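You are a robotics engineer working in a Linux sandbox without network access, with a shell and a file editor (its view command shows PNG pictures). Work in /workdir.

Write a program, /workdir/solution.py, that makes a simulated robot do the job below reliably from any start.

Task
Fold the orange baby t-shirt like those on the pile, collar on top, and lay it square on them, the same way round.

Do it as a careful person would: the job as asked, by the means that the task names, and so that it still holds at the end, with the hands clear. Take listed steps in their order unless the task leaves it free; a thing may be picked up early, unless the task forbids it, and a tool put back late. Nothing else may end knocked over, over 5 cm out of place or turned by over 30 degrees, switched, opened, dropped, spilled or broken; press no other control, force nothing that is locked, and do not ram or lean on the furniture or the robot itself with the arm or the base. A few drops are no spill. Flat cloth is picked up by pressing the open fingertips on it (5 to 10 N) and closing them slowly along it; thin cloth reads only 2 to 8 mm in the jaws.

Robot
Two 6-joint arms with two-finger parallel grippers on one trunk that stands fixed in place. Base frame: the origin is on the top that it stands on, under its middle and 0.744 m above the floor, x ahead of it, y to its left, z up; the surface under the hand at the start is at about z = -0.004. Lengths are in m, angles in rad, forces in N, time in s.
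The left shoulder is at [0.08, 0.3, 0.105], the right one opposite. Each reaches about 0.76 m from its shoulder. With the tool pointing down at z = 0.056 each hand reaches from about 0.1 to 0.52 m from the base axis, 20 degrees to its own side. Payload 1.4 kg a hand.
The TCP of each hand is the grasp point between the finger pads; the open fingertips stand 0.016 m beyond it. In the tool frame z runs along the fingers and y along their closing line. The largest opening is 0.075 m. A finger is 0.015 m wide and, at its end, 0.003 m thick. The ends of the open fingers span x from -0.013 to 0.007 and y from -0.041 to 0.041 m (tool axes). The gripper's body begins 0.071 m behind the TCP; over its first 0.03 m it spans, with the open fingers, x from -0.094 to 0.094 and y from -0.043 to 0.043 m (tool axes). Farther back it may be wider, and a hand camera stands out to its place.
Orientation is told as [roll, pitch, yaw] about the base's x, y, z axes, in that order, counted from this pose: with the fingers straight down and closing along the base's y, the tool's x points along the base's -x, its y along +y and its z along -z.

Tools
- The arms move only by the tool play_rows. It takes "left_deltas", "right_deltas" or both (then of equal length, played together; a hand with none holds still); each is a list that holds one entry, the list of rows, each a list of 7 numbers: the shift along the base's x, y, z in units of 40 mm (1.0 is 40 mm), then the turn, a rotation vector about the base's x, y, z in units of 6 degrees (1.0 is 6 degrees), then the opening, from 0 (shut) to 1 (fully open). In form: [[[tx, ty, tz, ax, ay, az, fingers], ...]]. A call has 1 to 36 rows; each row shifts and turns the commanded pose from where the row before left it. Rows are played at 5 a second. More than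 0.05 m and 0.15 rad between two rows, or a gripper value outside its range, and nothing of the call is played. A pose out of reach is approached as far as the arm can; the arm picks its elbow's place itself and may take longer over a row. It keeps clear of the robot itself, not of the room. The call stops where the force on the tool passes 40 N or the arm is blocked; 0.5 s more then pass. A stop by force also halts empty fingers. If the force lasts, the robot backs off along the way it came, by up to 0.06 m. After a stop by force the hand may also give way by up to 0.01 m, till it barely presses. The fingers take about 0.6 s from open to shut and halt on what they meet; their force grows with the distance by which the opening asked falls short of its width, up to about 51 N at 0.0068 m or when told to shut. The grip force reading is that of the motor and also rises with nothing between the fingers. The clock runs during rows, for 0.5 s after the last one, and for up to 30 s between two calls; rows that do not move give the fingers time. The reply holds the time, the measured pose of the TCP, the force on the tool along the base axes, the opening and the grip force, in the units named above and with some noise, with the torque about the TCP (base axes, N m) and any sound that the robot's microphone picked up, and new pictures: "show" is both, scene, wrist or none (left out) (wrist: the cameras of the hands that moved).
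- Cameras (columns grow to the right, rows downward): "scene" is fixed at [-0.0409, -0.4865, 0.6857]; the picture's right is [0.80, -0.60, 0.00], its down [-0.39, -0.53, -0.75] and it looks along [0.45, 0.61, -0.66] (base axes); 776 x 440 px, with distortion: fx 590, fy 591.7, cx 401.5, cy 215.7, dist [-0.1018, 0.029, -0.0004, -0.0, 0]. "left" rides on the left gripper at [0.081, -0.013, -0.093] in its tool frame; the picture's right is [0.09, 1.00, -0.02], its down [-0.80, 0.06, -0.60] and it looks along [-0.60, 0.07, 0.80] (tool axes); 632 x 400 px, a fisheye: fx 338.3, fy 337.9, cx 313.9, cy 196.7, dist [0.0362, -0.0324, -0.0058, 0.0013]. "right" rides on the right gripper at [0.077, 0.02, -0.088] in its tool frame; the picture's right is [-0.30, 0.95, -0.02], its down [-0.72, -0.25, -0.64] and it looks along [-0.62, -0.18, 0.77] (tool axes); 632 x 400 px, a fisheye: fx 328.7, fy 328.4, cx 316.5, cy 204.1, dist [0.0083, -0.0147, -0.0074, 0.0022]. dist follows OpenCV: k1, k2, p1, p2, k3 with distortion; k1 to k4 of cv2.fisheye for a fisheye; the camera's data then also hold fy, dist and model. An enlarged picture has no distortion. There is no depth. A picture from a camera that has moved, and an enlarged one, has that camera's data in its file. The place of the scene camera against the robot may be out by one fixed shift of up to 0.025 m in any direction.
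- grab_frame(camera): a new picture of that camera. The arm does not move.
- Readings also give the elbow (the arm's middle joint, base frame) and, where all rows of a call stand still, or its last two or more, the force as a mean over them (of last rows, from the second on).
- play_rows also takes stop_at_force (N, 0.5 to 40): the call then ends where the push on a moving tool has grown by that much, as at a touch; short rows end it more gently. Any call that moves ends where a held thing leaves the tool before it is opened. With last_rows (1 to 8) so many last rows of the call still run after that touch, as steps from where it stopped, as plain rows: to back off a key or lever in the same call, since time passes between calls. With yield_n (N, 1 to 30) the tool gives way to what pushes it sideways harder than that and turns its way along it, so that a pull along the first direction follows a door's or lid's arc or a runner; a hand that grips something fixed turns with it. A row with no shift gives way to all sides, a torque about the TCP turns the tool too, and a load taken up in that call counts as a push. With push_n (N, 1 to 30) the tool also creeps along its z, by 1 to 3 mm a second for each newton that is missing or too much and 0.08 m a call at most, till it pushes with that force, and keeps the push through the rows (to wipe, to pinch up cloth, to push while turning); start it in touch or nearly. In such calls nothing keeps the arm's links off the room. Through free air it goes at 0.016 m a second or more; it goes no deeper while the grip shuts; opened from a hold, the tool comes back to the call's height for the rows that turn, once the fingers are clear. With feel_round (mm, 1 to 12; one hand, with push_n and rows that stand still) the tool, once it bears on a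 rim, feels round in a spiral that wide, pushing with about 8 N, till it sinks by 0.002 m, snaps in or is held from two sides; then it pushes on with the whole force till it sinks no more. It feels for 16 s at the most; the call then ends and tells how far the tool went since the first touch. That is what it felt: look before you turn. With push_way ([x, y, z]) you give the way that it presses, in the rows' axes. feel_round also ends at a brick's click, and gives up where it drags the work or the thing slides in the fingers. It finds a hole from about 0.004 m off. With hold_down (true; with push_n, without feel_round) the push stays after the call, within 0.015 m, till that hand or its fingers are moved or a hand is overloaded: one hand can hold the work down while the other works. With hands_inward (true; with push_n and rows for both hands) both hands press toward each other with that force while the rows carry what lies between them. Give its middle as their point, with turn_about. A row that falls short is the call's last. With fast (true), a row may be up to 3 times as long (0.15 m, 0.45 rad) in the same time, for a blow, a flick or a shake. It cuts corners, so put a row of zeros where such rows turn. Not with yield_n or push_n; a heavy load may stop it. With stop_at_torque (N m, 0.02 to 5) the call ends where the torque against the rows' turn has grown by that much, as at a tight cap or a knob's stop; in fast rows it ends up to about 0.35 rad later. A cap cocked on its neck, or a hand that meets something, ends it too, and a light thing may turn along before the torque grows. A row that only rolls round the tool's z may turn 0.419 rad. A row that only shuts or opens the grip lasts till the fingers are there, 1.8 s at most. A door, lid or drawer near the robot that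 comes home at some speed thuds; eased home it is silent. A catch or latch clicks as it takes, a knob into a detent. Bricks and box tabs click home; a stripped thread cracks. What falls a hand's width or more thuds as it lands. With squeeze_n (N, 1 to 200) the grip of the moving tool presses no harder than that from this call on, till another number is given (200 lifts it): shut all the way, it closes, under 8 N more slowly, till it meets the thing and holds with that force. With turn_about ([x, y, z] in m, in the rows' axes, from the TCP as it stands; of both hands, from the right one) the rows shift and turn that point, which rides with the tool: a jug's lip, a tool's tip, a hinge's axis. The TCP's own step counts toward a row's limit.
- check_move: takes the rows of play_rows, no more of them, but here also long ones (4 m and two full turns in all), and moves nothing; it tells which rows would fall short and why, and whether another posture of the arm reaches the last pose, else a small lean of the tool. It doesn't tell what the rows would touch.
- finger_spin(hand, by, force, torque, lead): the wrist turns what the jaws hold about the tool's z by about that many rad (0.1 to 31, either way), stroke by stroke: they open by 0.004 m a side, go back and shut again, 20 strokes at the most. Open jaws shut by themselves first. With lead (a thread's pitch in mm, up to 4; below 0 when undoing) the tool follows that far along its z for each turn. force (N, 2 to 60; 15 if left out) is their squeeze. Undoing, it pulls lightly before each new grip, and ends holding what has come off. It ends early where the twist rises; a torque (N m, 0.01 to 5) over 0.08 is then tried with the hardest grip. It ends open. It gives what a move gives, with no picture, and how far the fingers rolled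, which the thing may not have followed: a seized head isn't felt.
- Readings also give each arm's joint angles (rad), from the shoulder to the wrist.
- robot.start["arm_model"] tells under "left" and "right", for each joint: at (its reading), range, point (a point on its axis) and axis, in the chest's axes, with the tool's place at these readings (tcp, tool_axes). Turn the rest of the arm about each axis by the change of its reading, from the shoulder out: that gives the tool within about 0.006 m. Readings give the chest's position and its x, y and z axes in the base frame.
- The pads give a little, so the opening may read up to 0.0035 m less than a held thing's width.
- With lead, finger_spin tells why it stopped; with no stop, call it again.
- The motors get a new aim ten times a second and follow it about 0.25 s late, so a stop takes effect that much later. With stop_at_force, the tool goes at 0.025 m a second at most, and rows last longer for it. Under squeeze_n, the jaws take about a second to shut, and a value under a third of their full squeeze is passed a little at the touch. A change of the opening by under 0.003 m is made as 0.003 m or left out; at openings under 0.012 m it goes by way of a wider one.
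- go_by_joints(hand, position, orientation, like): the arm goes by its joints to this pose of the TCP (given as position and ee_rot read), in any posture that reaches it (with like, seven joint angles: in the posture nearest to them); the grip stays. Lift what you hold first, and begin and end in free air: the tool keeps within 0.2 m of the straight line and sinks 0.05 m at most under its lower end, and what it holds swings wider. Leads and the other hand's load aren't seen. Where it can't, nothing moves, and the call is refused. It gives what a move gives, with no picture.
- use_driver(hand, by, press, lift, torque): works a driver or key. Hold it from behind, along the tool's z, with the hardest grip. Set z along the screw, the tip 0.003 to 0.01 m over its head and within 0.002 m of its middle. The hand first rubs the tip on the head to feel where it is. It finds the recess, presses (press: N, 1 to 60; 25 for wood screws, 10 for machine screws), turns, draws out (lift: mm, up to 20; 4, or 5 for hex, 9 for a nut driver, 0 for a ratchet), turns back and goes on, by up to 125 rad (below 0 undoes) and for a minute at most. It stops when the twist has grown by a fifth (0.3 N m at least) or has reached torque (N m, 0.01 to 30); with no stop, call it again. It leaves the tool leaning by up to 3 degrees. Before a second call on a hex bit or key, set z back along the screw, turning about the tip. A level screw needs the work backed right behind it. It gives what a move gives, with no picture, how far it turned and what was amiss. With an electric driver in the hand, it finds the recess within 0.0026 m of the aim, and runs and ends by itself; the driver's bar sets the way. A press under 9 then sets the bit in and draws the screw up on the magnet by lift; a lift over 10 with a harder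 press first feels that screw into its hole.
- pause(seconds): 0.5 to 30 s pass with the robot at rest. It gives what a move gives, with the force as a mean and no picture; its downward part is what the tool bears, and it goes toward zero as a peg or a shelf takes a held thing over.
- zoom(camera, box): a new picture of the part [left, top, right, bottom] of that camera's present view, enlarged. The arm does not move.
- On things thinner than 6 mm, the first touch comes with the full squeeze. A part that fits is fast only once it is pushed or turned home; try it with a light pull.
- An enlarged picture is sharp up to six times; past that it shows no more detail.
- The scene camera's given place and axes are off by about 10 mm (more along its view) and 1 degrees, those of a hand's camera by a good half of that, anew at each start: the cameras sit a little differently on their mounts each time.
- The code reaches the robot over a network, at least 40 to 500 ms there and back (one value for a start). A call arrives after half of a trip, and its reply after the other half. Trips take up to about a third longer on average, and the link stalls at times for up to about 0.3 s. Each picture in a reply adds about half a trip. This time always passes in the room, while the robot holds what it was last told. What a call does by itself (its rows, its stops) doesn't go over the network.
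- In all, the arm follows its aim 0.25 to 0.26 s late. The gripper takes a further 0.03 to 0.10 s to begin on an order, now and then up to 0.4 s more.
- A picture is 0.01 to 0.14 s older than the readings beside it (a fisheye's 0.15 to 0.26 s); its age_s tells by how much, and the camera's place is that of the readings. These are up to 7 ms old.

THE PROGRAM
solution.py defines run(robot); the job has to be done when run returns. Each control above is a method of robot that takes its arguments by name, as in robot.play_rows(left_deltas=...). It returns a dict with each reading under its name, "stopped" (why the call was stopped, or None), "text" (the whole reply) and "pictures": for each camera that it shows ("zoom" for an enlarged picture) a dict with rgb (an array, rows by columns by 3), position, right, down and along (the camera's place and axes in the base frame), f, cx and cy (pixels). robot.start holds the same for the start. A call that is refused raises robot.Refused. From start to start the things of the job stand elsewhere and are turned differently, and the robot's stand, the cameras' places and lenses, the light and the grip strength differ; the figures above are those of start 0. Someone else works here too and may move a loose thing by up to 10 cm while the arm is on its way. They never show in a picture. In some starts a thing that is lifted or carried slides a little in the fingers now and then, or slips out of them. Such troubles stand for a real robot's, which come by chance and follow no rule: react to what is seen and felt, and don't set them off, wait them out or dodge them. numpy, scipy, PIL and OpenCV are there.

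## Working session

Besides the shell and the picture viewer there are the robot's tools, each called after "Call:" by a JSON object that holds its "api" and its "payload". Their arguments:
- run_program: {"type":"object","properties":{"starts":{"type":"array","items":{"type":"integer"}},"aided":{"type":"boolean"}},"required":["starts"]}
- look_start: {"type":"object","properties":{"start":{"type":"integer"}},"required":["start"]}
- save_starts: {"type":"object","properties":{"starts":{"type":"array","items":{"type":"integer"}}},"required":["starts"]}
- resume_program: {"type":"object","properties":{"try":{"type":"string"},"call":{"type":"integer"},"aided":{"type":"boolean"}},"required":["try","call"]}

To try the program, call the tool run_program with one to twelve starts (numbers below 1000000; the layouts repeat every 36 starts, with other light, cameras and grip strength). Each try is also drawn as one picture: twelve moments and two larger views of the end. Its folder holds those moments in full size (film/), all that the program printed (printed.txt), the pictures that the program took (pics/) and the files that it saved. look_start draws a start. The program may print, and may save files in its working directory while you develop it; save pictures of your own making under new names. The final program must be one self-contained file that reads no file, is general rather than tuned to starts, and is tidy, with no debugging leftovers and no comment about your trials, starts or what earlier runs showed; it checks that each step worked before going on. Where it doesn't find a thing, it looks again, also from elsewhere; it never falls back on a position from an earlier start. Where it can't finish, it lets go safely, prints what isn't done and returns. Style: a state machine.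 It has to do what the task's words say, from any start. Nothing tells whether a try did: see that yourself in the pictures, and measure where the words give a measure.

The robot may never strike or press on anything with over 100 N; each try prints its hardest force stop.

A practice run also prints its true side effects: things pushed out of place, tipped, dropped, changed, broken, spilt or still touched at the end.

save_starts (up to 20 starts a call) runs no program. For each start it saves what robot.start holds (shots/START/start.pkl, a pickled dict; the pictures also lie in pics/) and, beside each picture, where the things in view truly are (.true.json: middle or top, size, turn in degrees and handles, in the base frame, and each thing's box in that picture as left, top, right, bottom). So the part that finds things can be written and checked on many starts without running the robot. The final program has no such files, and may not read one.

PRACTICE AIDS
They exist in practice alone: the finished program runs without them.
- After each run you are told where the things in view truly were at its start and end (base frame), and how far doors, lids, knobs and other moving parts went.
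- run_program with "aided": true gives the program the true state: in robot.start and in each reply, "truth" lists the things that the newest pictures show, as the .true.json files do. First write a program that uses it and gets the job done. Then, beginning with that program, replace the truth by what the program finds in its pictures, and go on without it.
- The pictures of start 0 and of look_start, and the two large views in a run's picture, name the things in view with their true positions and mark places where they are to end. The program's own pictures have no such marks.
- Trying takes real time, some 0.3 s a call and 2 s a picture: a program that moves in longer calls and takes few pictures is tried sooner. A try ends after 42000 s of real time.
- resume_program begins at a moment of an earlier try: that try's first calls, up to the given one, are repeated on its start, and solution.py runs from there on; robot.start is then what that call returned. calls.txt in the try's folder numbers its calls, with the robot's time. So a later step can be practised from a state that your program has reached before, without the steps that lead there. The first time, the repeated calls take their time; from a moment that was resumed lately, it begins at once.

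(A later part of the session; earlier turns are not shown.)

```bash
cd /workdir && cat dev/job.py
```

```text
# ---------------------------------------------------------------- the job

TRIES = 4                                        # how often a state may be entered
PILE_HEIGHT, SHIRT_HEIGHT = 0.055, 0.03          # usual heights of the pile and of the folded shirt
PILE_PLACES = ((0.33, 0.42), (0.25, 0.55), (0.5, 0.3))               # where to look for the pile
PILE_VIEWS = ((100, 0.0, 0.3), (100, 0.09, 0.26), (-100, 0.09, 0.26), (-70, 0.13, 0.24), (70, 0.13, 0.24))

# The side folds. Ways are (s, t, z) in the frame in which the strip is laid.
SIDE_GRIP = {"left": (0.026, -0.075), "right": (0.324, -0.063)}      # on the flat shirt's right fold line
STRIP_PLACE, STRIP_YAW = (0.16, 0.075), -22                          # where neither arm is in the other's way
SIDE_WAY = {
    "left": [(0.022, 0.0, 0.25), (0.022, -0.07, 0.315), (0.022, -0.07, 0.287), (0.022, 0.03, 0.195),
             (0.022, 0.083, 0.157), (0.022, -0.001, 0.082), (0.022, -0.041, 0.04), (0.022, -0.076, 0.012)],
    "right": [(0.328, 0.0, 0.25), (0.328, -0.07, 0.315), (0.328, -0.09, 0.285), (0.32, -0.04, 0.195),
              (0.328, 0.073, 0.131), (0.328, 0.017, 0.068), (0.328, -0.028, 0.032), (0.328, -0.063, 0.012)]}

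# The half fold. Ways are (s, z, lean) in the frame on top of the pile.
HALF_GRIP = (0.163, 0.043)                       # s and t of the fingertips on the strip
EDGE_TILT = -36                                  # lays the fingers' long edges along the fold
FOLD_LINE, _, FOLD_UP = tool(0, EDGE_TILT) * [[-1], [1], [1]]
SPOUT = 0.027                                    # how far held cloth stands out of the jaws before it hangs
HANGER = -HALF_GRIP[1] * FOLD_LINE - SPOUT * FOLD_UP                 # the point that it hangs from, in the tool frame
SQUARE_FOLD = (HANGER, FOLD_LINE, [2, 2, 2])
LEVEL_FOLD = (HANGER, FOLD_LINE, [0.6, 0.6, 2])
# The hanging ends are lowered behind the pile and drawn over its edge; where there's no room they are set down on it.
DRAW_OVER = np.array([(-0.045, 0.18, 0), (-0.045, 0.143, 0), (-0.03, 0.135, 0), (0.025, 0.128, 0), (0.087, 0.096, 15)])
SET_DOWN = np.array([(0.04, 0.18, -20), (-0.013, 0.17, -25), (-0.023, 0.135, -30), (0.042, 0.11, -25), (0.102, 0.063, 0)])
LAY_END = np.array([(0.142, 0.06, -80), (0.145, 0.04, -40), (0.141, 0.022, 0), (0.131, 0.03, 40), (0.116, 0.045, 80)])
Way = namedtuple("Way", "side lean knots")


def half_hold(side, frame, s, z, lean=0.0, care=SQUARE_FOLD):
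    """The pose from which the half fold hangs at s and z, with the fingers pointing to a side and leaning forward."""
    rot = turn(np.radians(lean) * frame.v) @ tool(frame.yaw - 90 * side, EDGE_TILT)
    return Pose(frame(s, 0, z - SPOUT * np.cos(np.radians(lean))) - rot @ HANGER, rot, care)


def fold_angles(side, frame, rot):
    """How far a held half fold slopes, is turned against the frame and leans forward, in degrees."""
    line, up = side * rot @ FOLD_LINE, rot @ FOLD_UP
    return np.degrees([np.arcsin(line[2]), np.arctan2(-line @ frame.u, line @ frame.v), np.arctan2(up @ frame.u, up[2])])


def left_goals(poses):
    return [{"left": pose} for pose in poses]


class Job:
    """The state machine. Each state does one step, checks it and returns the next state."""

    def __init__(self, robot):
        self.rig = Rig(robot)
        self.shirt = self.strip = self.pile = self.way = None
        self.tilts = {}                          # of the side pinches; they are kept, so as not to twist the cloth
        self.visits = Counter()
        self.resume = self.survey                # where to go on from with empty hands
        self.undone = "the shirt is neither folded nor on the pile"
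        D.job = self  #DEV

    def run(self):
        state = self.survey
        while state:
            self.visits[state.__name__] += 1
            D.tag = state.__name__  #DEV
            if self.visits[state.__name__] > TRIES:
                print(f"The step '{state.__name__}' does not work.")
                state = self.finish
            try:
                state = state()
            except (Trouble, self.rig.robot.Refused, ValueError) as trouble:
                print(f"Trouble in the step '{state.__name__}': {trouble}")
                log('?? ' + traceback.format_exc())  #DEV
                state = None if state == self.finish else self.recover
        print(f"Not done: {self.undone}." if self.undone else "The shirt is folded and lies on the pile.")

    # ---- helpers

    def park(self, hand):
        self.rig.travel({hand: Pose(np.array([0.33, 0.18 * SIDE[hand] - 0.12, 0.15]), tool(0, 10))})

    def lift_poses(self, way):
        """Lift the half fold off the table and carry it to over the pile."""
        strip = Frame(self.strip(HALF_GRIP[0], 0), self.strip.yaw)
        under = Frame(self.pile(0.1, 0) * [1, 1, 0] + strip.origin * UP, self.pile.yaw)
        top = self.pile.origin[2] - strip.origin[2] + 0.185
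        return [half_hold(way.side, strip.toward(under, f), 0, z, way.lean * f, LEVEL_FOLD)
                for f, z in zip(np.r_[0, 0, np.linspace(0, 1, 6)], [0.05, 0.11, 0.19] + 5 * [top])]

    def lay_poses(self, way, last_lean=25):
        """Lay the hanging shirt down from the collar to the fold."""
        poses = [half_hold(way.side, self.pile, s, z, way.lean + lean, LEVEL_FOLD if z > 0.175 or s < -0.04 else SQUARE_FOLD)
                 for s, z, lean in way.knots]
        lean = way.lean + last_lean
        s, z = (np.interp(lean, LAY_END[:, 2], LAY_END[:, i]) for i in (0, 1))
        return poses + [half_hold(way.side, self.pile, s, z, lean)]

    def fold_errors(self, way, poses):
        """The fold's angles against the pile, as the wrist can manage them along the poses."""
        arm = self.rig.arms["left"]
        return np.array([fold_angles(way.side, self.pile, arm.pose(posture["left"]).rot)
                         for posture in self.rig.postures(left_goals(poses), afresh=True)[1:]])

    def put_down(self):
        """Lays what the hands hold back where it was taken, and lifts them clear."""
        rig = self.rig
        holding = [h for h in HANDS if rig.holds(h)]
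        if holding and self.resume == self.survey:
            rise = min(max(rig.tip(h)[2] for h in holding) - rig.table, 0.2)
            rig.move([{h: Pose(self.shirt(*SIDE_GRIP[h], 0.012) + f * rise * (self.shirt.v + UP), tool(self.shirt.yaw))
                       for h in holding} for f in (0.7, 0)], step=0.02)
        elif holding and self.resume == self.check_strip:
            tip = rig.tip("left")
            rig.move(left_goals([half_hold(self.way.side, self.strip, HALF_GRIP[0] + ahead, z) for ahead, z in (
                (0, tip[2] - rig.table), (min(tip[2] - rig.table, 0.14), 0.02))]), step=0.02)
        low = [h for h in HANDS if h in holding or rig.tip(h)[2] < rig.table + 0.04]
        if low:
            rig.let_go(low, opening=0.6)

    # ---- states

    def survey(self):
        """Looks at the flat shirt from many sides, which also tells where the arms truly are."""
        rig, sights = self.rig, []
        star = np.array([0.26, 0.04, rig.table])
        for hand in HANDS[::-1]:
            views = [(-25, 0.33), (25, 0.25), (-50, 0.28), (-110, 0.25)]
            for yaw, distance in views:
                bearing = (yaw - 7 * (self.visits["survey"] - 1)) * SIDE[hand]
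                picture = rig.look(hand, rig.facing(hand, star, bearing, distance))
                sight = picture and sight_flat_shirt(picture, rig.table)
                if sight and sight["fit"] > 0.8:
                    sights.append(dict(sight, hand=hand, motors=rig.motors(hand)))
                    star = picture.starred(picture.orange, rig.table)[2].origin
                elif len(views) < 7:
                    log('no sight', hand, yaw, bool(picture), sight and sight['fit'])  #DEV
                    views.append((yaw / 2 - 10, distance + 0.02))
                    middle = picture and picture.middle(picture.orange, rig.table)
                    star = star if middle is None else middle - [0.04, 0, 0]
            if hand == "right":
                self.park(hand)
        enough = all(sum(sight["hand"] == h for sight in sights) > 1 for h in HANDS)
        found = enough and calibrate(rig.arms, sights, rig.table)
        rig.travel({"left": Pose(np.array([0.25, 0.18, 0.14]), tool(-10, 10)),
                    "right": Pose(np.array([0.44, -0.34, 0.1]), tool(0, 10))})
        if not found:
            return self.survey
        self.shirt, rig.table = found[0], found[0].origin[2]
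        for hand in HANDS:
            rig.set_errors(hand, found[1][hand])
        if D.truth: log('shirt', diff(self.shirt, true_shirt()))  #DEV
        return self.pinch_side

    def pinch_side(self):
        """Pinches the right fold line at the shoulder and at the hem, each after a last look from just above."""
        rig, holding = self.rig, {}
        for hand, grip in SIDE_GRIP.items():
            if not rig.holds(hand):
                hover = Pose(self.shirt(*grip, 0.05), tool(self.shirt.yaw), LEVEL_JAWS)
                if not rig.travel(dict(holding, **{hand: hover}), {hand: 0.55}):
                    raise Trouble("the shirt is out of reach")
                picture = rig.picture(hand)
                points = picture.outline(picture.orange, rig.table + 0.002)
                seen, fit = align(points[np.linalg.norm(points - self.shirt(*grip), axis=1) < 0.2], OUTLINE, self.shirt)
                log('again', hand[0], round(fit, 2), ints((self.shirt.local(seen(*grip))[:2] - grip) * 1e3), round(seen.yaw - self.shirt.yaw))  #DEV
                if fit < 0.45 or np.linalg.norm(seen(*grip) - self.shirt(*grip)) > 0.045:
                    raise Trouble("the shirt is no longer where it was")
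                self.shirt = seen
                force = min(7 + self.visits["pinch_side"], 10)
                if rig.pinch(hand, Pose(seen(*grip), tool(seen.yaw), LEVEL_JAWS), force, other_goal=holding) < 0.0022:
                    rig.let_go([hand], opening=0.55)
                    return self.pinch_side
                self.tilts[hand] = -np.degrees(np.arcsin(rig.aim(hand).rot[2, 0]))
            holding[hand] = rig.aim(hand)
        return self.fold_sides

    def fold_sides(self):
        """Lifts the shirt, so that the right side hangs behind, and lays it down over its left side."""
        rig = self.rig
        strip = Frame([*STRIP_PLACE, rig.table], STRIP_YAW)
        halfway = self.shirt.toward(strip, 0.5)
        goals = [{h: Pose(halfway(SIDE_WAY[h][0][0], -0.05, 0.11), tool(halfway.yaw, self.tilts[h])) for h in HANDS}]
        goals += [{h: Pose(strip(*knot), tool(strip.yaw, self.tilts[h])) for h, knot in zip(HANDS, knots)}
                  for knots in zip(*SIDE_WAY.values())]
        rig.move(goals[:3], step=0.025, settle=2)
        if not all(map(rig.holds, HANDS)):
            raise Trouble("the shirt slipped out")
        rig.move(goals[3:], step=0.02)
        self.strip, self.resume = strip, self.find_pile
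        self.undone = "the shirt's sides are folded, but it is not on the pile"
        rig.let_go(HANDS, -0.015 * strip.v)
        self.park("right")
        return self.find_pile

    def find_pile(self):
        """Looks at the pile from two sides; with the shirt in the hand, from beside it."""
        rig, carrying = self.rig, self.rig.holds("left")
        top = rig.table + PILE_HEIGHT
        for place in PILE_PLACES:
            middle, pictures = self.pile(0.089, 0) if carrying else np.array([*place, top]), []
            for bearing, aside, height in PILE_VIEWS:
                if carrying:
                    beside = Frame(middle - (height - 0.09) * self.way.side * self.pile.v, self.pile.yaw)
                    pose = half_hold(self.way.side, beside, np.sign(bearing) * aside, 0.19, 0, LEVEL_FOLD)
                else:
                    pose = rig.above("left", middle, bearing, aside, height)
                pictures.append(rig.look("left", pose))
                middle = pictures[-1].middle(pictures[-1].blue, top) if pictures[-1] else middle
                if middle is None:
                    break
                pile = locate_folded(pictures[1:], "blue", top)
                if pile:
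                    self.pile = rig.pile = pile
                    if D.truth: log('pile', diff(self.pile, true_pile()))  #DEV
                    return self.choose_way if carrying else self.check_strip
        return self.find_pile

    def check_strip(self):
        """Finds the strip's middle line, and checks that it is as long and as narrow as it should be."""
        rig = self.rig
        self.resume = self.check_strip
        middle = self.strip(STRIP_LENGTH / 2, 0)
        for bearing, distance in ((-90, 0.31), (-75, 0.34), (-105, 0.36)):
            picture = rig.look("left", rig.facing("left", middle, self.strip.yaw + bearing, distance))
            strip = picture and measure_strip(picture, rig.table, self.strip.yaw)
            if strip:
                self.strip = strip
                return self.choose_way
            seen = picture and picture.middle(picture.orange, rig.table)
            middle = middle if seen is None else seen
        return self.check_strip

    def choose_way(self):
        """Picks the hold and the lean with which the wrist keeps the fold most nearly level and square."""
        rig, carrying, ways = self.rig, self.rig.holds("left"), []
        s, t, _ = self.pile.local(rig.arms["left"].foot)
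        roomy = np.hypot(max(-0.085 - s, 0), max(abs(t) - 0.08, 0)) > 0.045
        for side, lean in ((1, 0), (1, -60), (-1, 0), (-1, 30)):
            if carrying and side != self.way.side:
                continue
            way = Way(side, lean, (DRAW_OVER if roomy else SET_DOWN).copy())
            slopes, turns, leans = self.fold_errors(way, self.lift_poses(way) + self.lay_poses(way))[-6:].T
            cost = (np.average(np.hypot(slopes, turns), weights=[1, 1, 2, 4, 6, 6]) - 0.5 * side
                    + 0.08 * np.maximum(-leans[-2:], 0).mean() + 0.01 * abs(leans).mean())
            way.knots[:2, 0] -= roomy * 0.045 * abs(np.sin(np.radians(turns[0])))      # a turned fold needs more room
            for ahead in (0, 0.01, 0.02):
                ways.append((cost + 200 * ahead, way._replace(knots=way.knots + [ahead, 0, 0])))
        for _, way in sorted(ways, key=lambda entry: entry[0]):
            log('way', way.side, way.lean, 'd' if roomy else 't', round(way.knots[-1, 0] * 1e3), round(_, 1), ints(self.fold_errors(way, self.lift_poses(way) + self.lay_poses(way))[-7:]))  #DEV
            poses = self.lift_poses(way)[-1 if carrying else 0:] + self.lay_poses(way)
            if rig.free(rig.plan(left_goals(poses), afresh=not carrying)):
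                self.way = way
                return self.carry if carrying else self.pinch_half
        raise Trouble("the pile is out of reach")

    def pinch_half(self):
        """Pinches all layers across the middle of the strip, with the tips and the heels of the fingers."""
        rig, strip, side = self.rig, self.strip, self.way.side
        picture = rig.look("left", half_hold(side, strip, HALF_GRIP[0], 0.06))
        if not picture:
            raise Trouble("the shirt is out of reach")
        s, t, _ = strip.local(picture.outline(picture.orange, rig.table + 0.006)).T
        astray = np.min([abs(abs(t) - 0.073), abs(s), abs(s - STRIP_LENGTH), np.hypot(s - STAR_AT, t) - 0.04], 0) > 0.022
        log('hover', len(s), round(astray.sum() / max(len(s), 1), 2))  #DEV
        if len(s) < 20 or astray.mean() > 0.25:
            return self.check_strip
        width = rig.pinch("left", half_hold(side, strip, HALF_GRIP[0], 0), 20, -0.04 * side * strip.v)
        if width < (0.005 if self.visits["pinch_half"] < 3 else 0.002):
            rig.let_go(["left"], opening=1.0)
            return self.check_strip
        return self.carry

    def carry(self):
        """Lifts the shirt, which folds it in half, takes it over the pile and sees whether that is still there."""
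        rig, poses = self.rig, self.lift_poses(self.way)
        nearest = np.argmin([np.linalg.norm(pose.tip - rig.tip("left")) for pose in poses])
        rig.move(left_goals(poses[nearest:]), step=0.025, settle=2)
        if not rig.holds("left"):
            raise Trouble("the shirt slipped out")
        picture = rig.picture("left")
        beyond = overhang(picture, picture.blue, self.pile, -0.005)
        log('hang', beyond is not None and ints(beyond * 1e3), D.truth and true_local(Frame(rig.tip('left') - HALF_GRIP[1] * self.way.side * self.pile.v, self.pile.yaw)))  #DEV
        in_place = beyond is not None and beyond.max() < 0.02
        return self.lay if in_place or self.visits["carry"] > 1 else self.find_pile

    def lay(self):
        rig, way = self.rig, self.way
        lean = self.fold_errors(way, [rig.aim("left")] + self.lay_poses(way))[-1, 2]
        rig.move(left_goals(self.lay_poses(way, lean - way.lean)), step=0.02)
        self.resume, self.undone = self.check_stack, "the shirt is on the pile, but was not seen to lie square on it"
        return self.release

    def release(self):
        """Opens with the lower finger at rest, and sweeps the fold forward as the hand leaves."""
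        rig, forward = self.rig, self.pile.u
        tip, rot, _ = rig.aim("left")
        rise = 0.019 * rot[:, 1] * rot[2, 1] + 0.002 * UP
        path = rig.postures(left_goals([Pose(tip + f * rise, rot, SQUARE_FOLD) for f in (0.25, 0.5, 0.75, 1)]))
        rig.play(path[1:], [{"left": opening} for opening in (0.15, 0.275, 0.4, 0.5)])
        rig.shift(["left"], [s * forward + z * UP for s, z in ((0.02, 0.008), (0.06, 0.014), (0.08, 0.07), (0.06, 0.13))],
                  SQUARE_FOLD, step=0.015)
        return self.check_stack

    def check_stack(self):
        """Sees from above whether the shirt's print is on top and its edges are over those of the pile."""
        rig, pile = self.rig, self.pile
        rig.pile = Frame(pile(0, 0, SHIRT_HEIGHT), pile.yaw)
        for bearing in (-100, 100):
            picture = rig.look("left", rig.above("left", rig.pile(0.089, 0), bearing * self.way.side, 0, 0.28))
            if picture:
                edges = overhang(picture, picture.orange, pile, SHIRT_HEIGHT / 2)
                star = picture.starred(picture.orange, rig.pile.origin[2])
                log('seen', edges is not None and ints(edges * 1e3), star and ints(pile.local(star[2].origin) * 1e3))  #DEV
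                if D.truth: log('end', true_local(true_pile(), 2), 'blue', diff(true_pile(), D.pile0))  #DEV
                if star and edges is not None and abs(edges).max() < 0.025:
                    self.undone = None
                    break
        return self.finish

    def recover(self):
        """Goes on with what the hands still hold, or else puts it down and looks again."""
        if self.resume == self.survey and all(map(self.rig.holds, HANDS)):
            return self.fold_sides
        if self.resume == self.check_strip and self.rig.holds("left"):
            return self.carry
        if self.resume == self.check_stack and self.rig.holds("left"):
            return self.release
        self.put_down()
        return self.resume

    def finish(self):
        self.put_down()
        for hand in HANDS[::-1]:
            self.park(hand)


def run(robot):
    Job(robot).run()
```

```bash
cd /workdir && cat dev/vis.py
```

```text
# ---------------------------------------------------------------- seeing

_HALF = np.array([[0.344, 0.132], [0.134, 0.134], [0.1555, 0.175], [0.079, 0.220],
                  [0.038, 0.150], [-0.004, 0.055], [-0.014, 0.046], [-0.004, 0.0295]])
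OUTLINE = np.vstack([_HALF, [[0.0, 0.0]], _HALF[::-1] * [1, -1]])     # the flat shirt, as (s, t)
STAR_AT = 0.1153                                                       # s of the print on its front
_ANGLES = np.pi + np.arange(10) * np.pi / 5
STAR = np.tile([0.0406, 0.0181], 5)[:, None] * np.c_[np.cos(_ANGLES), np.sin(_ANGLES)]
FOLDED_OUTLINE = np.array([[0.018, -0.074], [0.06, -0.079], [0.155, -0.071], [0.173, -0.057], [0.173, 0.057],
                           [0.155, 0.071], [0.06, 0.079], [0.018, 0.074], [0.007, 0.042], [0.013, 0.0], [0.007, -0.042]])
FOLDED_BOX = np.array([[0.0, -0.0815], [0.178, 0.0815]])
FOLDED_STAR_AT = 0.127
STRIP_LENGTH = 0.336
STRIP_BOX = np.array([[-0.01, -0.077], [STRIP_LENGTH, 0.077]])


def polygon_distance(points, polygon):
    """Distance of points from an anticlockwise polygon (below 0 inside), and its outward normal there."""
    sides = np.roll(polygon, -1, 0) - polygon
    gaps = points[:, None, :2] - polygon
    gaps = gaps - np.clip((gaps * sides).sum(2) / (sides * sides).sum(1), 0, 1)[..., None] * sides
    nearest = (gaps * gaps).sum(2).argmin(1)
    gaps = gaps[np.arange(len(points)), nearest]
    normals = (sides[:, ::-1] * [1, -1] / np.hypot(*sides.T)[:, None])[nearest]
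    return np.copysign(np.hypot(*gaps.T), (gaps * normals).sum(1)), normals


def align(points, outline, frame):
    """Shifts and turns a frame till its outline meets the points; also tells the share of them that it meets."""
    for scale in np.geomspace(0.015, 0.003, 14):
        local = frame.local(points)
        gap, normal = polygon_distance(local, outline)
        slope = np.c_[normal, local[:, 0] * normal[:, 1] - local[:, 1] * normal[:, 0]]
        weighted = slope.T / (1 + (gap / scale) ** 2)
        step = np.linalg.solve(weighted @ slope + np.diag([1, 1, 0.02]), weighted @ gap)
        frame = Frame(frame(*step[:2]), frame.yaw + np.degrees(step[2]))
    return frame, np.sum(abs(gap) < 0.008) / max(len(gap), 40)


class Picture:
    """A hand camera's picture, with its colours sorted and the camera's place and axes."""

    def __init__(self, data, pose=None):
        self.place, self.axes = pose or camera_pose(data)
        self.matrix = np.array([[data["f"], 0, data["cx"]], [0, data.get("fy", data["f"]), data["cy"]], [0, 0, 1.0]])
        self.fisheye = data.get("model") == "fisheye"
        self.dist = np.array(data.get("dist", np.zeros(5)), float)
        self.rgb = data["rgb"]  #DEV
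        image = cv2.GaussianBlur(data["rgb"].astype(np.float32), (0, 0), 0.8) + 3
        light = image.mean(2)
        white = np.median(image[light > np.percentile(light, 93)], axis=0)
        for _ in range(2):
            tint = np.log(image / white)
            neutral = (np.ptp(tint, axis=2) < 0.2) & (tint.mean(2) > -0.5)
            white = np.median(image[neutral], axis=0) if neutral.any() else white
        red, green, blue = np.moveaxis(np.log(image / white), 2, 0)
        self.light = (image / white).mean(2)
        self.warmth = red - blue
        orange = (self.warmth > 0.5) & (red - green > 0.22) & (green - blue > 0.08) & (self.light > 0.12)
        self.orange = cv2.morphologyEx(orange.astype(np.uint8), cv2.MORPH_OPEN, np.ones((3, 3)))
        self.blue = ((self.warmth < -0.22) & (blue > green) & (self.light > 0.25)).astype(np.uint8)
        self.pale = ((abs(self.warmth) < 0.25) & (self.light > 0.55)).astype(np.uint8)

    def rays(self, pixels):
        """Unit rays in the camera's axes."""
        undistort = cv2.fisheye.undistortPoints if self.fisheye else cv2.undistortPoints
        flat = undistort(np.vstack([pixels, [0.0, 0.0]])[:, None], self.matrix, self.dist)[:-1, 0]
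        rays = np.c_[flat, np.ones(len(flat))]
        return rays / np.linalg.norm(rays, axis=1)[:, None]

    def ground(self, pixels, height):
        """Where pixels lie on a level plane."""
        rays = self.rays(pixels) @ self.axes.T
        return self.place + rays * ((height - self.place[2]) / np.minimum(rays[:, 2], -0.05))[:, None]

    def pixels(self, points):
        local = ((np.asarray(points, float) - self.place) @ self.axes).reshape(-1, 1, 3)
        local[..., 2] = np.maximum(local[..., 2], 0.25 * np.hypot(local[..., 0], local[..., 1]) + 1e-6)
        project = cv2.fisheye.projectPoints if self.fisheye else cv2.projectPoints
        return project(local, np.zeros(3), np.zeros(3), self.matrix, self.dist)[0].reshape(*np.shape(points)[:-1], 2)

    def sample(self, mask, points):
        """The values of a mask at a grid of points; 0 outside the picture."""
        return cv2.remap(mask, self.pixels(points).astype(np.float32), None, cv2.INTER_NEAREST)

    def middle(self, mask, height):
        """The middle of the mask's largest patch within the hands' reach, or None."""
        x, y = np.mgrid[0.04:0.7:0.005, -0.45:0.75:0.005]
        points = np.dstack([x, y, np.full_like(x, height)])
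        count, labels, stats, _ = cv2.connectedComponentsWithStats(self.sample(mask, points))
        if count < 2 or stats[1:, 4].max() < 60:
            return None
        return points[labels == 1 + stats[1:, 4].argmax()].mean(0)

    def starred(self, mask, height):
        """The patch of a mask that bears the star: its rim's and the star's pixels, and the star's frame."""
        contours, tree = cv2.findContours(mask, cv2.RETR_CCOMP, cv2.CHAIN_APPROX_NONE)
        best = (0.006, None)
        for contour, links in zip(contours, tree[0] if contours else []):
            if links[3] < 0 or len(contour) < 40:
                continue
            points = self.ground(contour[:, 0], height)
            m = cv2.moments((points[:, :2] * 1000).astype(np.float32))
            size = np.sqrt(m["m00"] / cv2.contourArea((STAR * 1000).astype(np.float32)))
            if not 0.6 < size < 1.5:
                continue
            middle = np.array([m["m10"], m["m01"], 0]) / m["m00"] / 1000 + height * UP
            spokes = (points - middle)[:, :2] @ [1, 1j]
            star = Frame(middle, np.degrees(np.angle(-np.sum(spokes ** 5 / abs(spokes) ** 3))) / 5)
            misfit = np.std(polygon_distance(star.local(points) / size, STAR)[0])
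            if misfit < best[0]:
                best = (misfit, (contours[links[3]][:, 0], contour[:, 0], star))
        return best[1]

    def clear(self, pixels):
        """Those of the pixels that lie neither at the picture's rim nor at the dark fingers."""
        hidden = cv2.dilate((self.light < 0.3).astype(np.uint8), np.ones((7, 7)))
        hidden[:4] = hidden[-4:] = hidden[:, :4] = hidden[:, -4:] = 1
        return pixels[hidden[pixels[:, 1], pixels[:, 0]] == 0]

    def beside_table(self, pixels):
        """Those of the pixels that border on the bare table."""
        near = cv2.dilate(self.pale, np.ones((7, 7)))
        near[:4] = near[-4:] = near[:, :4] = near[:, -4:] = 0
        return pixels[near[pixels[:, 1], pixels[:, 0]] > 0]

    def outline(self, mask, height):
        """Points nearby at which the mask borders on the bare table."""
        contours = cv2.findContours(mask, cv2.RETR_EXTERNAL, cv2.CHAIN_APPROX_NONE)[0]
        rims = [self.ground(self.beside_table(contour[:, 0])[::3], height) for contour in contours if len(contour) > 80]
        return np.vstack([np.zeros((0, 3))] + [rim[np.linalg.norm(rim - self.place, axis=1) < 0.5] for rim in rims])


def sight_flat_shirt(picture, height):
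    """The camera's place and axes in the flat shirt's frame, with their weights, or None."""
    found = picture.starred(picture.orange, height)
    if found is None:
        return None
    rim, star_rim, star = found
    rim = picture.beside_table(rim)[::4]
    if len(rim) < 60:
        return None
    frames = [Frame(star.origin - STAR_AT * unit(yaw), yaw) for yaw in star.yaw + 72 * np.arange(-2, 3)]
    points = picture.ground(rim, height)
    frame = min(frames, key=lambda f: np.minimum(abs(polygon_distance(f.local(points), OUTLINE)[0]), 0.04).mean())
    place, axes = frame.local(picture.place), turn(-np.radians(frame.yaw) * UP) @ picture.axes
    rays = picture.rays(np.vstack([rim, star_rim[::3]]))
    for scale in np.geomspace(0.03, 0.002, 22):
        d = rays @ axes.T
        d[:, 2] = np.minimum(d[:, 2], -0.1)
        arm = -d * (place[2] / d[:, 2:])
        gap, normal = (np.concatenate(part) for part in zip(
            polygon_distance((place + arm)[:len(rim)], OUTLINE),
            polygon_distance((place + arm)[len(rim):], STAR + [STAR_AT, 0])))
        normal = np.c_[normal, -(normal * d[:, :2]).sum(1) / d[:, 2]]
        slope = np.c_[np.cross(arm, normal), normal]
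        weight = 1 / (1 + (gap / scale) ** 2) / (scale ** 2 + 1e-4 * (slope[:, :3] ** 2).sum(1))
        info = slope.T @ (slope * weight[:, None])
        step = np.linalg.solve(info + np.diag([200.0] * 3 + [5e3] * 3), -slope.T @ (weight * gap))
        place, axes = place + step[3:], turn(step[:3]) @ axes
    return dict(place=place, axes=axes, info=info, fit=np.mean(abs(gap[:len(rim)]) < 0.004))


def calibrate(arms, sights, table):
    """Fits the shirt's frame and the arms' errors to sights of the shirt. None if they disagree."""
    arms = copy.deepcopy(arms)
    spread = np.r_[ARM_ERRORS, ARM_ERRORS, 1.0, 1.0, 0.008, 3.0, 0.025]
    first = sights[0]
    place, axes = arms[first["hand"]].camera(first["motors"])
    yaw = heading((axes @ first["axes"].T)[:, 0])
    prior = np.r_[np.zeros(36), Frame(place, yaw)(*-first["place"])[:2], table, np.radians(yaw), 1.0]
    x = prior.copy()
    for _ in range(5):
        for i, hand in enumerate(HANDS):
            arms[hand].set_errors(x[18 * i:18 * i + 18])
        origin, spin, size = x[36:39], turn(x[39] * UP), x[40]
        info, pull, misfit = np.diag(spread ** -2.0), (prior - x) / spread ** 2, []
        for sight in sights:
            arm, at = arms[sight["hand"]], 18 * HANDS.index(sight["hand"])
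            place, axes = arm.camera(sight["motors"])
            _, rot, points, hinges, _ = arm.chain(arm.true_angles(sight["motors"]))
            seen = spin @ sight["place"]
            gap = np.r_[turn_vector(spin @ sight["axes"] @ axes.T), origin + size * seen - place]
            slope = np.zeros((6, len(x)))
            for column, about, through in ((at, hinges, points), (at + 6, rot.T, place),
                                           (at + 12, np.eye(3), arm.foot), (39, -UP[None], origin)):
                slope[:, column:column + len(about)] = np.c_[about, np.cross(about, place - through)].T
            slope[3:, at + 9:at + 12], slope[3:, at + 15:at + 18] = rot, np.eye(3)
            slope[3:, 36:39], slope[3:, 40] = -np.eye(3), -seen
            both, play = np.kron(np.eye(2), spin), 0.0025 * slope[:, at:at + 6]
            weight = np.linalg.inv(0.25 * both @ np.linalg.inv(sight["info"] + np.eye(6)) @ both.T + play @ play.T)
            info, pull = info + slope.T @ weight @ slope, pull + slope.T @ weight @ gap
            misfit.append(gap @ weight @ gap)
        x = x + np.linalg.solve(info, pull)
    log('calib', np.round(misfit), 'size', round(size, 3), *[np.degrees(x[a:a + 6]).round(1) for a in (0, 18)])  #DEV
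    if max(misfit) > 60:
        return None
    return Frame(origin - 0.002 * UP, heading(spin[:, 0])), {h: arms[h].errors for h in HANDS}


def locate_folded(pictures, colour, height):
    """The frame on top of a folded shirt, from pictures taken from different sides; None if they don't show one."""
    finds = [(p, p.starred(getattr(p, colour), height)) for p in pictures if p]
    finds = [(p, *found) for p, found in finds if found]
    if len(finds) < 2:
        return None
    rays = [(star.origin - p.place) / np.linalg.norm(star.origin - p.place) for p, _, _, star in finds]
    across = [np.eye(3) - np.outer(ray, ray) for ray in rays]
    prior = 0.1 * np.outer(UP, UP)
    star = np.linalg.solve(sum(across) + prior,
                           sum(m @ find[0].place for m, find in zip(across, finds)) + prior @ (height * UP))
    miss = max(np.linalg.norm(m @ (star - find[0].place)) for m, find in zip(across, finds))
    points = np.vstack([p.ground(p.clear(rim)[::3], star[2] - 0.008) for p, rim, _, _ in finds])
    middle = np.r_[cv2.minAreaRect(points[:, :2].astype(np.float32))[0], 0]
    yaw = heading(star - middle)
    frame, fit = align(points, FOLDED_OUTLINE, Frame(star - FOLDED_STAR_AT * unit(yaw), yaw))
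    log('pile fit', colour, len(finds), fit.round(2), 'dh', round((star[2] - height) * 1e3), 'miss', round(miss * 1e3, 1))  #DEV
    return frame if fit > 0.65 and miss < 0.008 else None


def measure_strip(picture, table, yaw):
    """The frame on the middle line of the shirt with its sides folded under; None if the picture shows no such strip."""
    points = picture.outline(picture.orange, table + 0.006)
    if len(points) < 60:
        return None
    centre, sides, angle = cv2.minAreaRect(points[:, :2].astype(np.float32))
    rough = Frame([*centre, table], yaw + (angle + 90 * (sides[0] > sides[1]) - yaw) % 180 - 90)
    local = rough.local(points)
    edges = [local[(abs(local[:, 0] - 0.02) < 0.12) & (side * local[:, 1] > 0.03)] for side in (1, -1)]
    if min(map(len, edges)) < 25:
        return None
    left, right = (np.array(theilslopes(edge[:, 1], edge[:, 0])[:2]) for edge in edges)
    slope, offset = (left + right) / 2
    middle = Frame(rough(0, offset), rough.yaw + np.degrees(slope))
    s, t, _ = middle.local(points).T
    ends = [s[(abs(t) < 0.03) & (side * s > 0.11)] for side in (-1, 1)]
    if min(map(len, ends)) < 3:
        return None
    neck, hem = map(np.median, ends)
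    log('strip', ints([(hem - neck) * 1e3, *np.polyval(left - right, [-.11, 0, .15]) * 1e3]), D.truth and true_local(Frame(middle(neck, 0), middle.yaw), 2))  #DEV
    if not (0.29 < hem - neck < 0.38 and 0.11 < left[1] - right[1] < 0.2):
        return None
    return Frame(middle((neck + hem - STRIP_LENGTH) / 2, 0), middle.yaw)


def overhang(picture, mask, frame, box, height):
    """How far a mask reaches out over a box: at the collar, the right, the far end and the left. None if unseen."""
    s, t = np.mgrid[-0.12:box[1, 0] + 0.12:0.003, -0.2:0.2:0.003]
    seen = picture.sample(mask, frame(s[..., None], t[..., None], height))
    seen = cv2.morphologyEx(seen, cv2.MORPH_OPEN, np.ones((3, 3))) > 0
    if seen.sum() < 60:
        return None
    points = np.c_[s[seen], t[seen]]
    return np.r_[box[0] - points.min(0), points.max(0) - box[1]]
```

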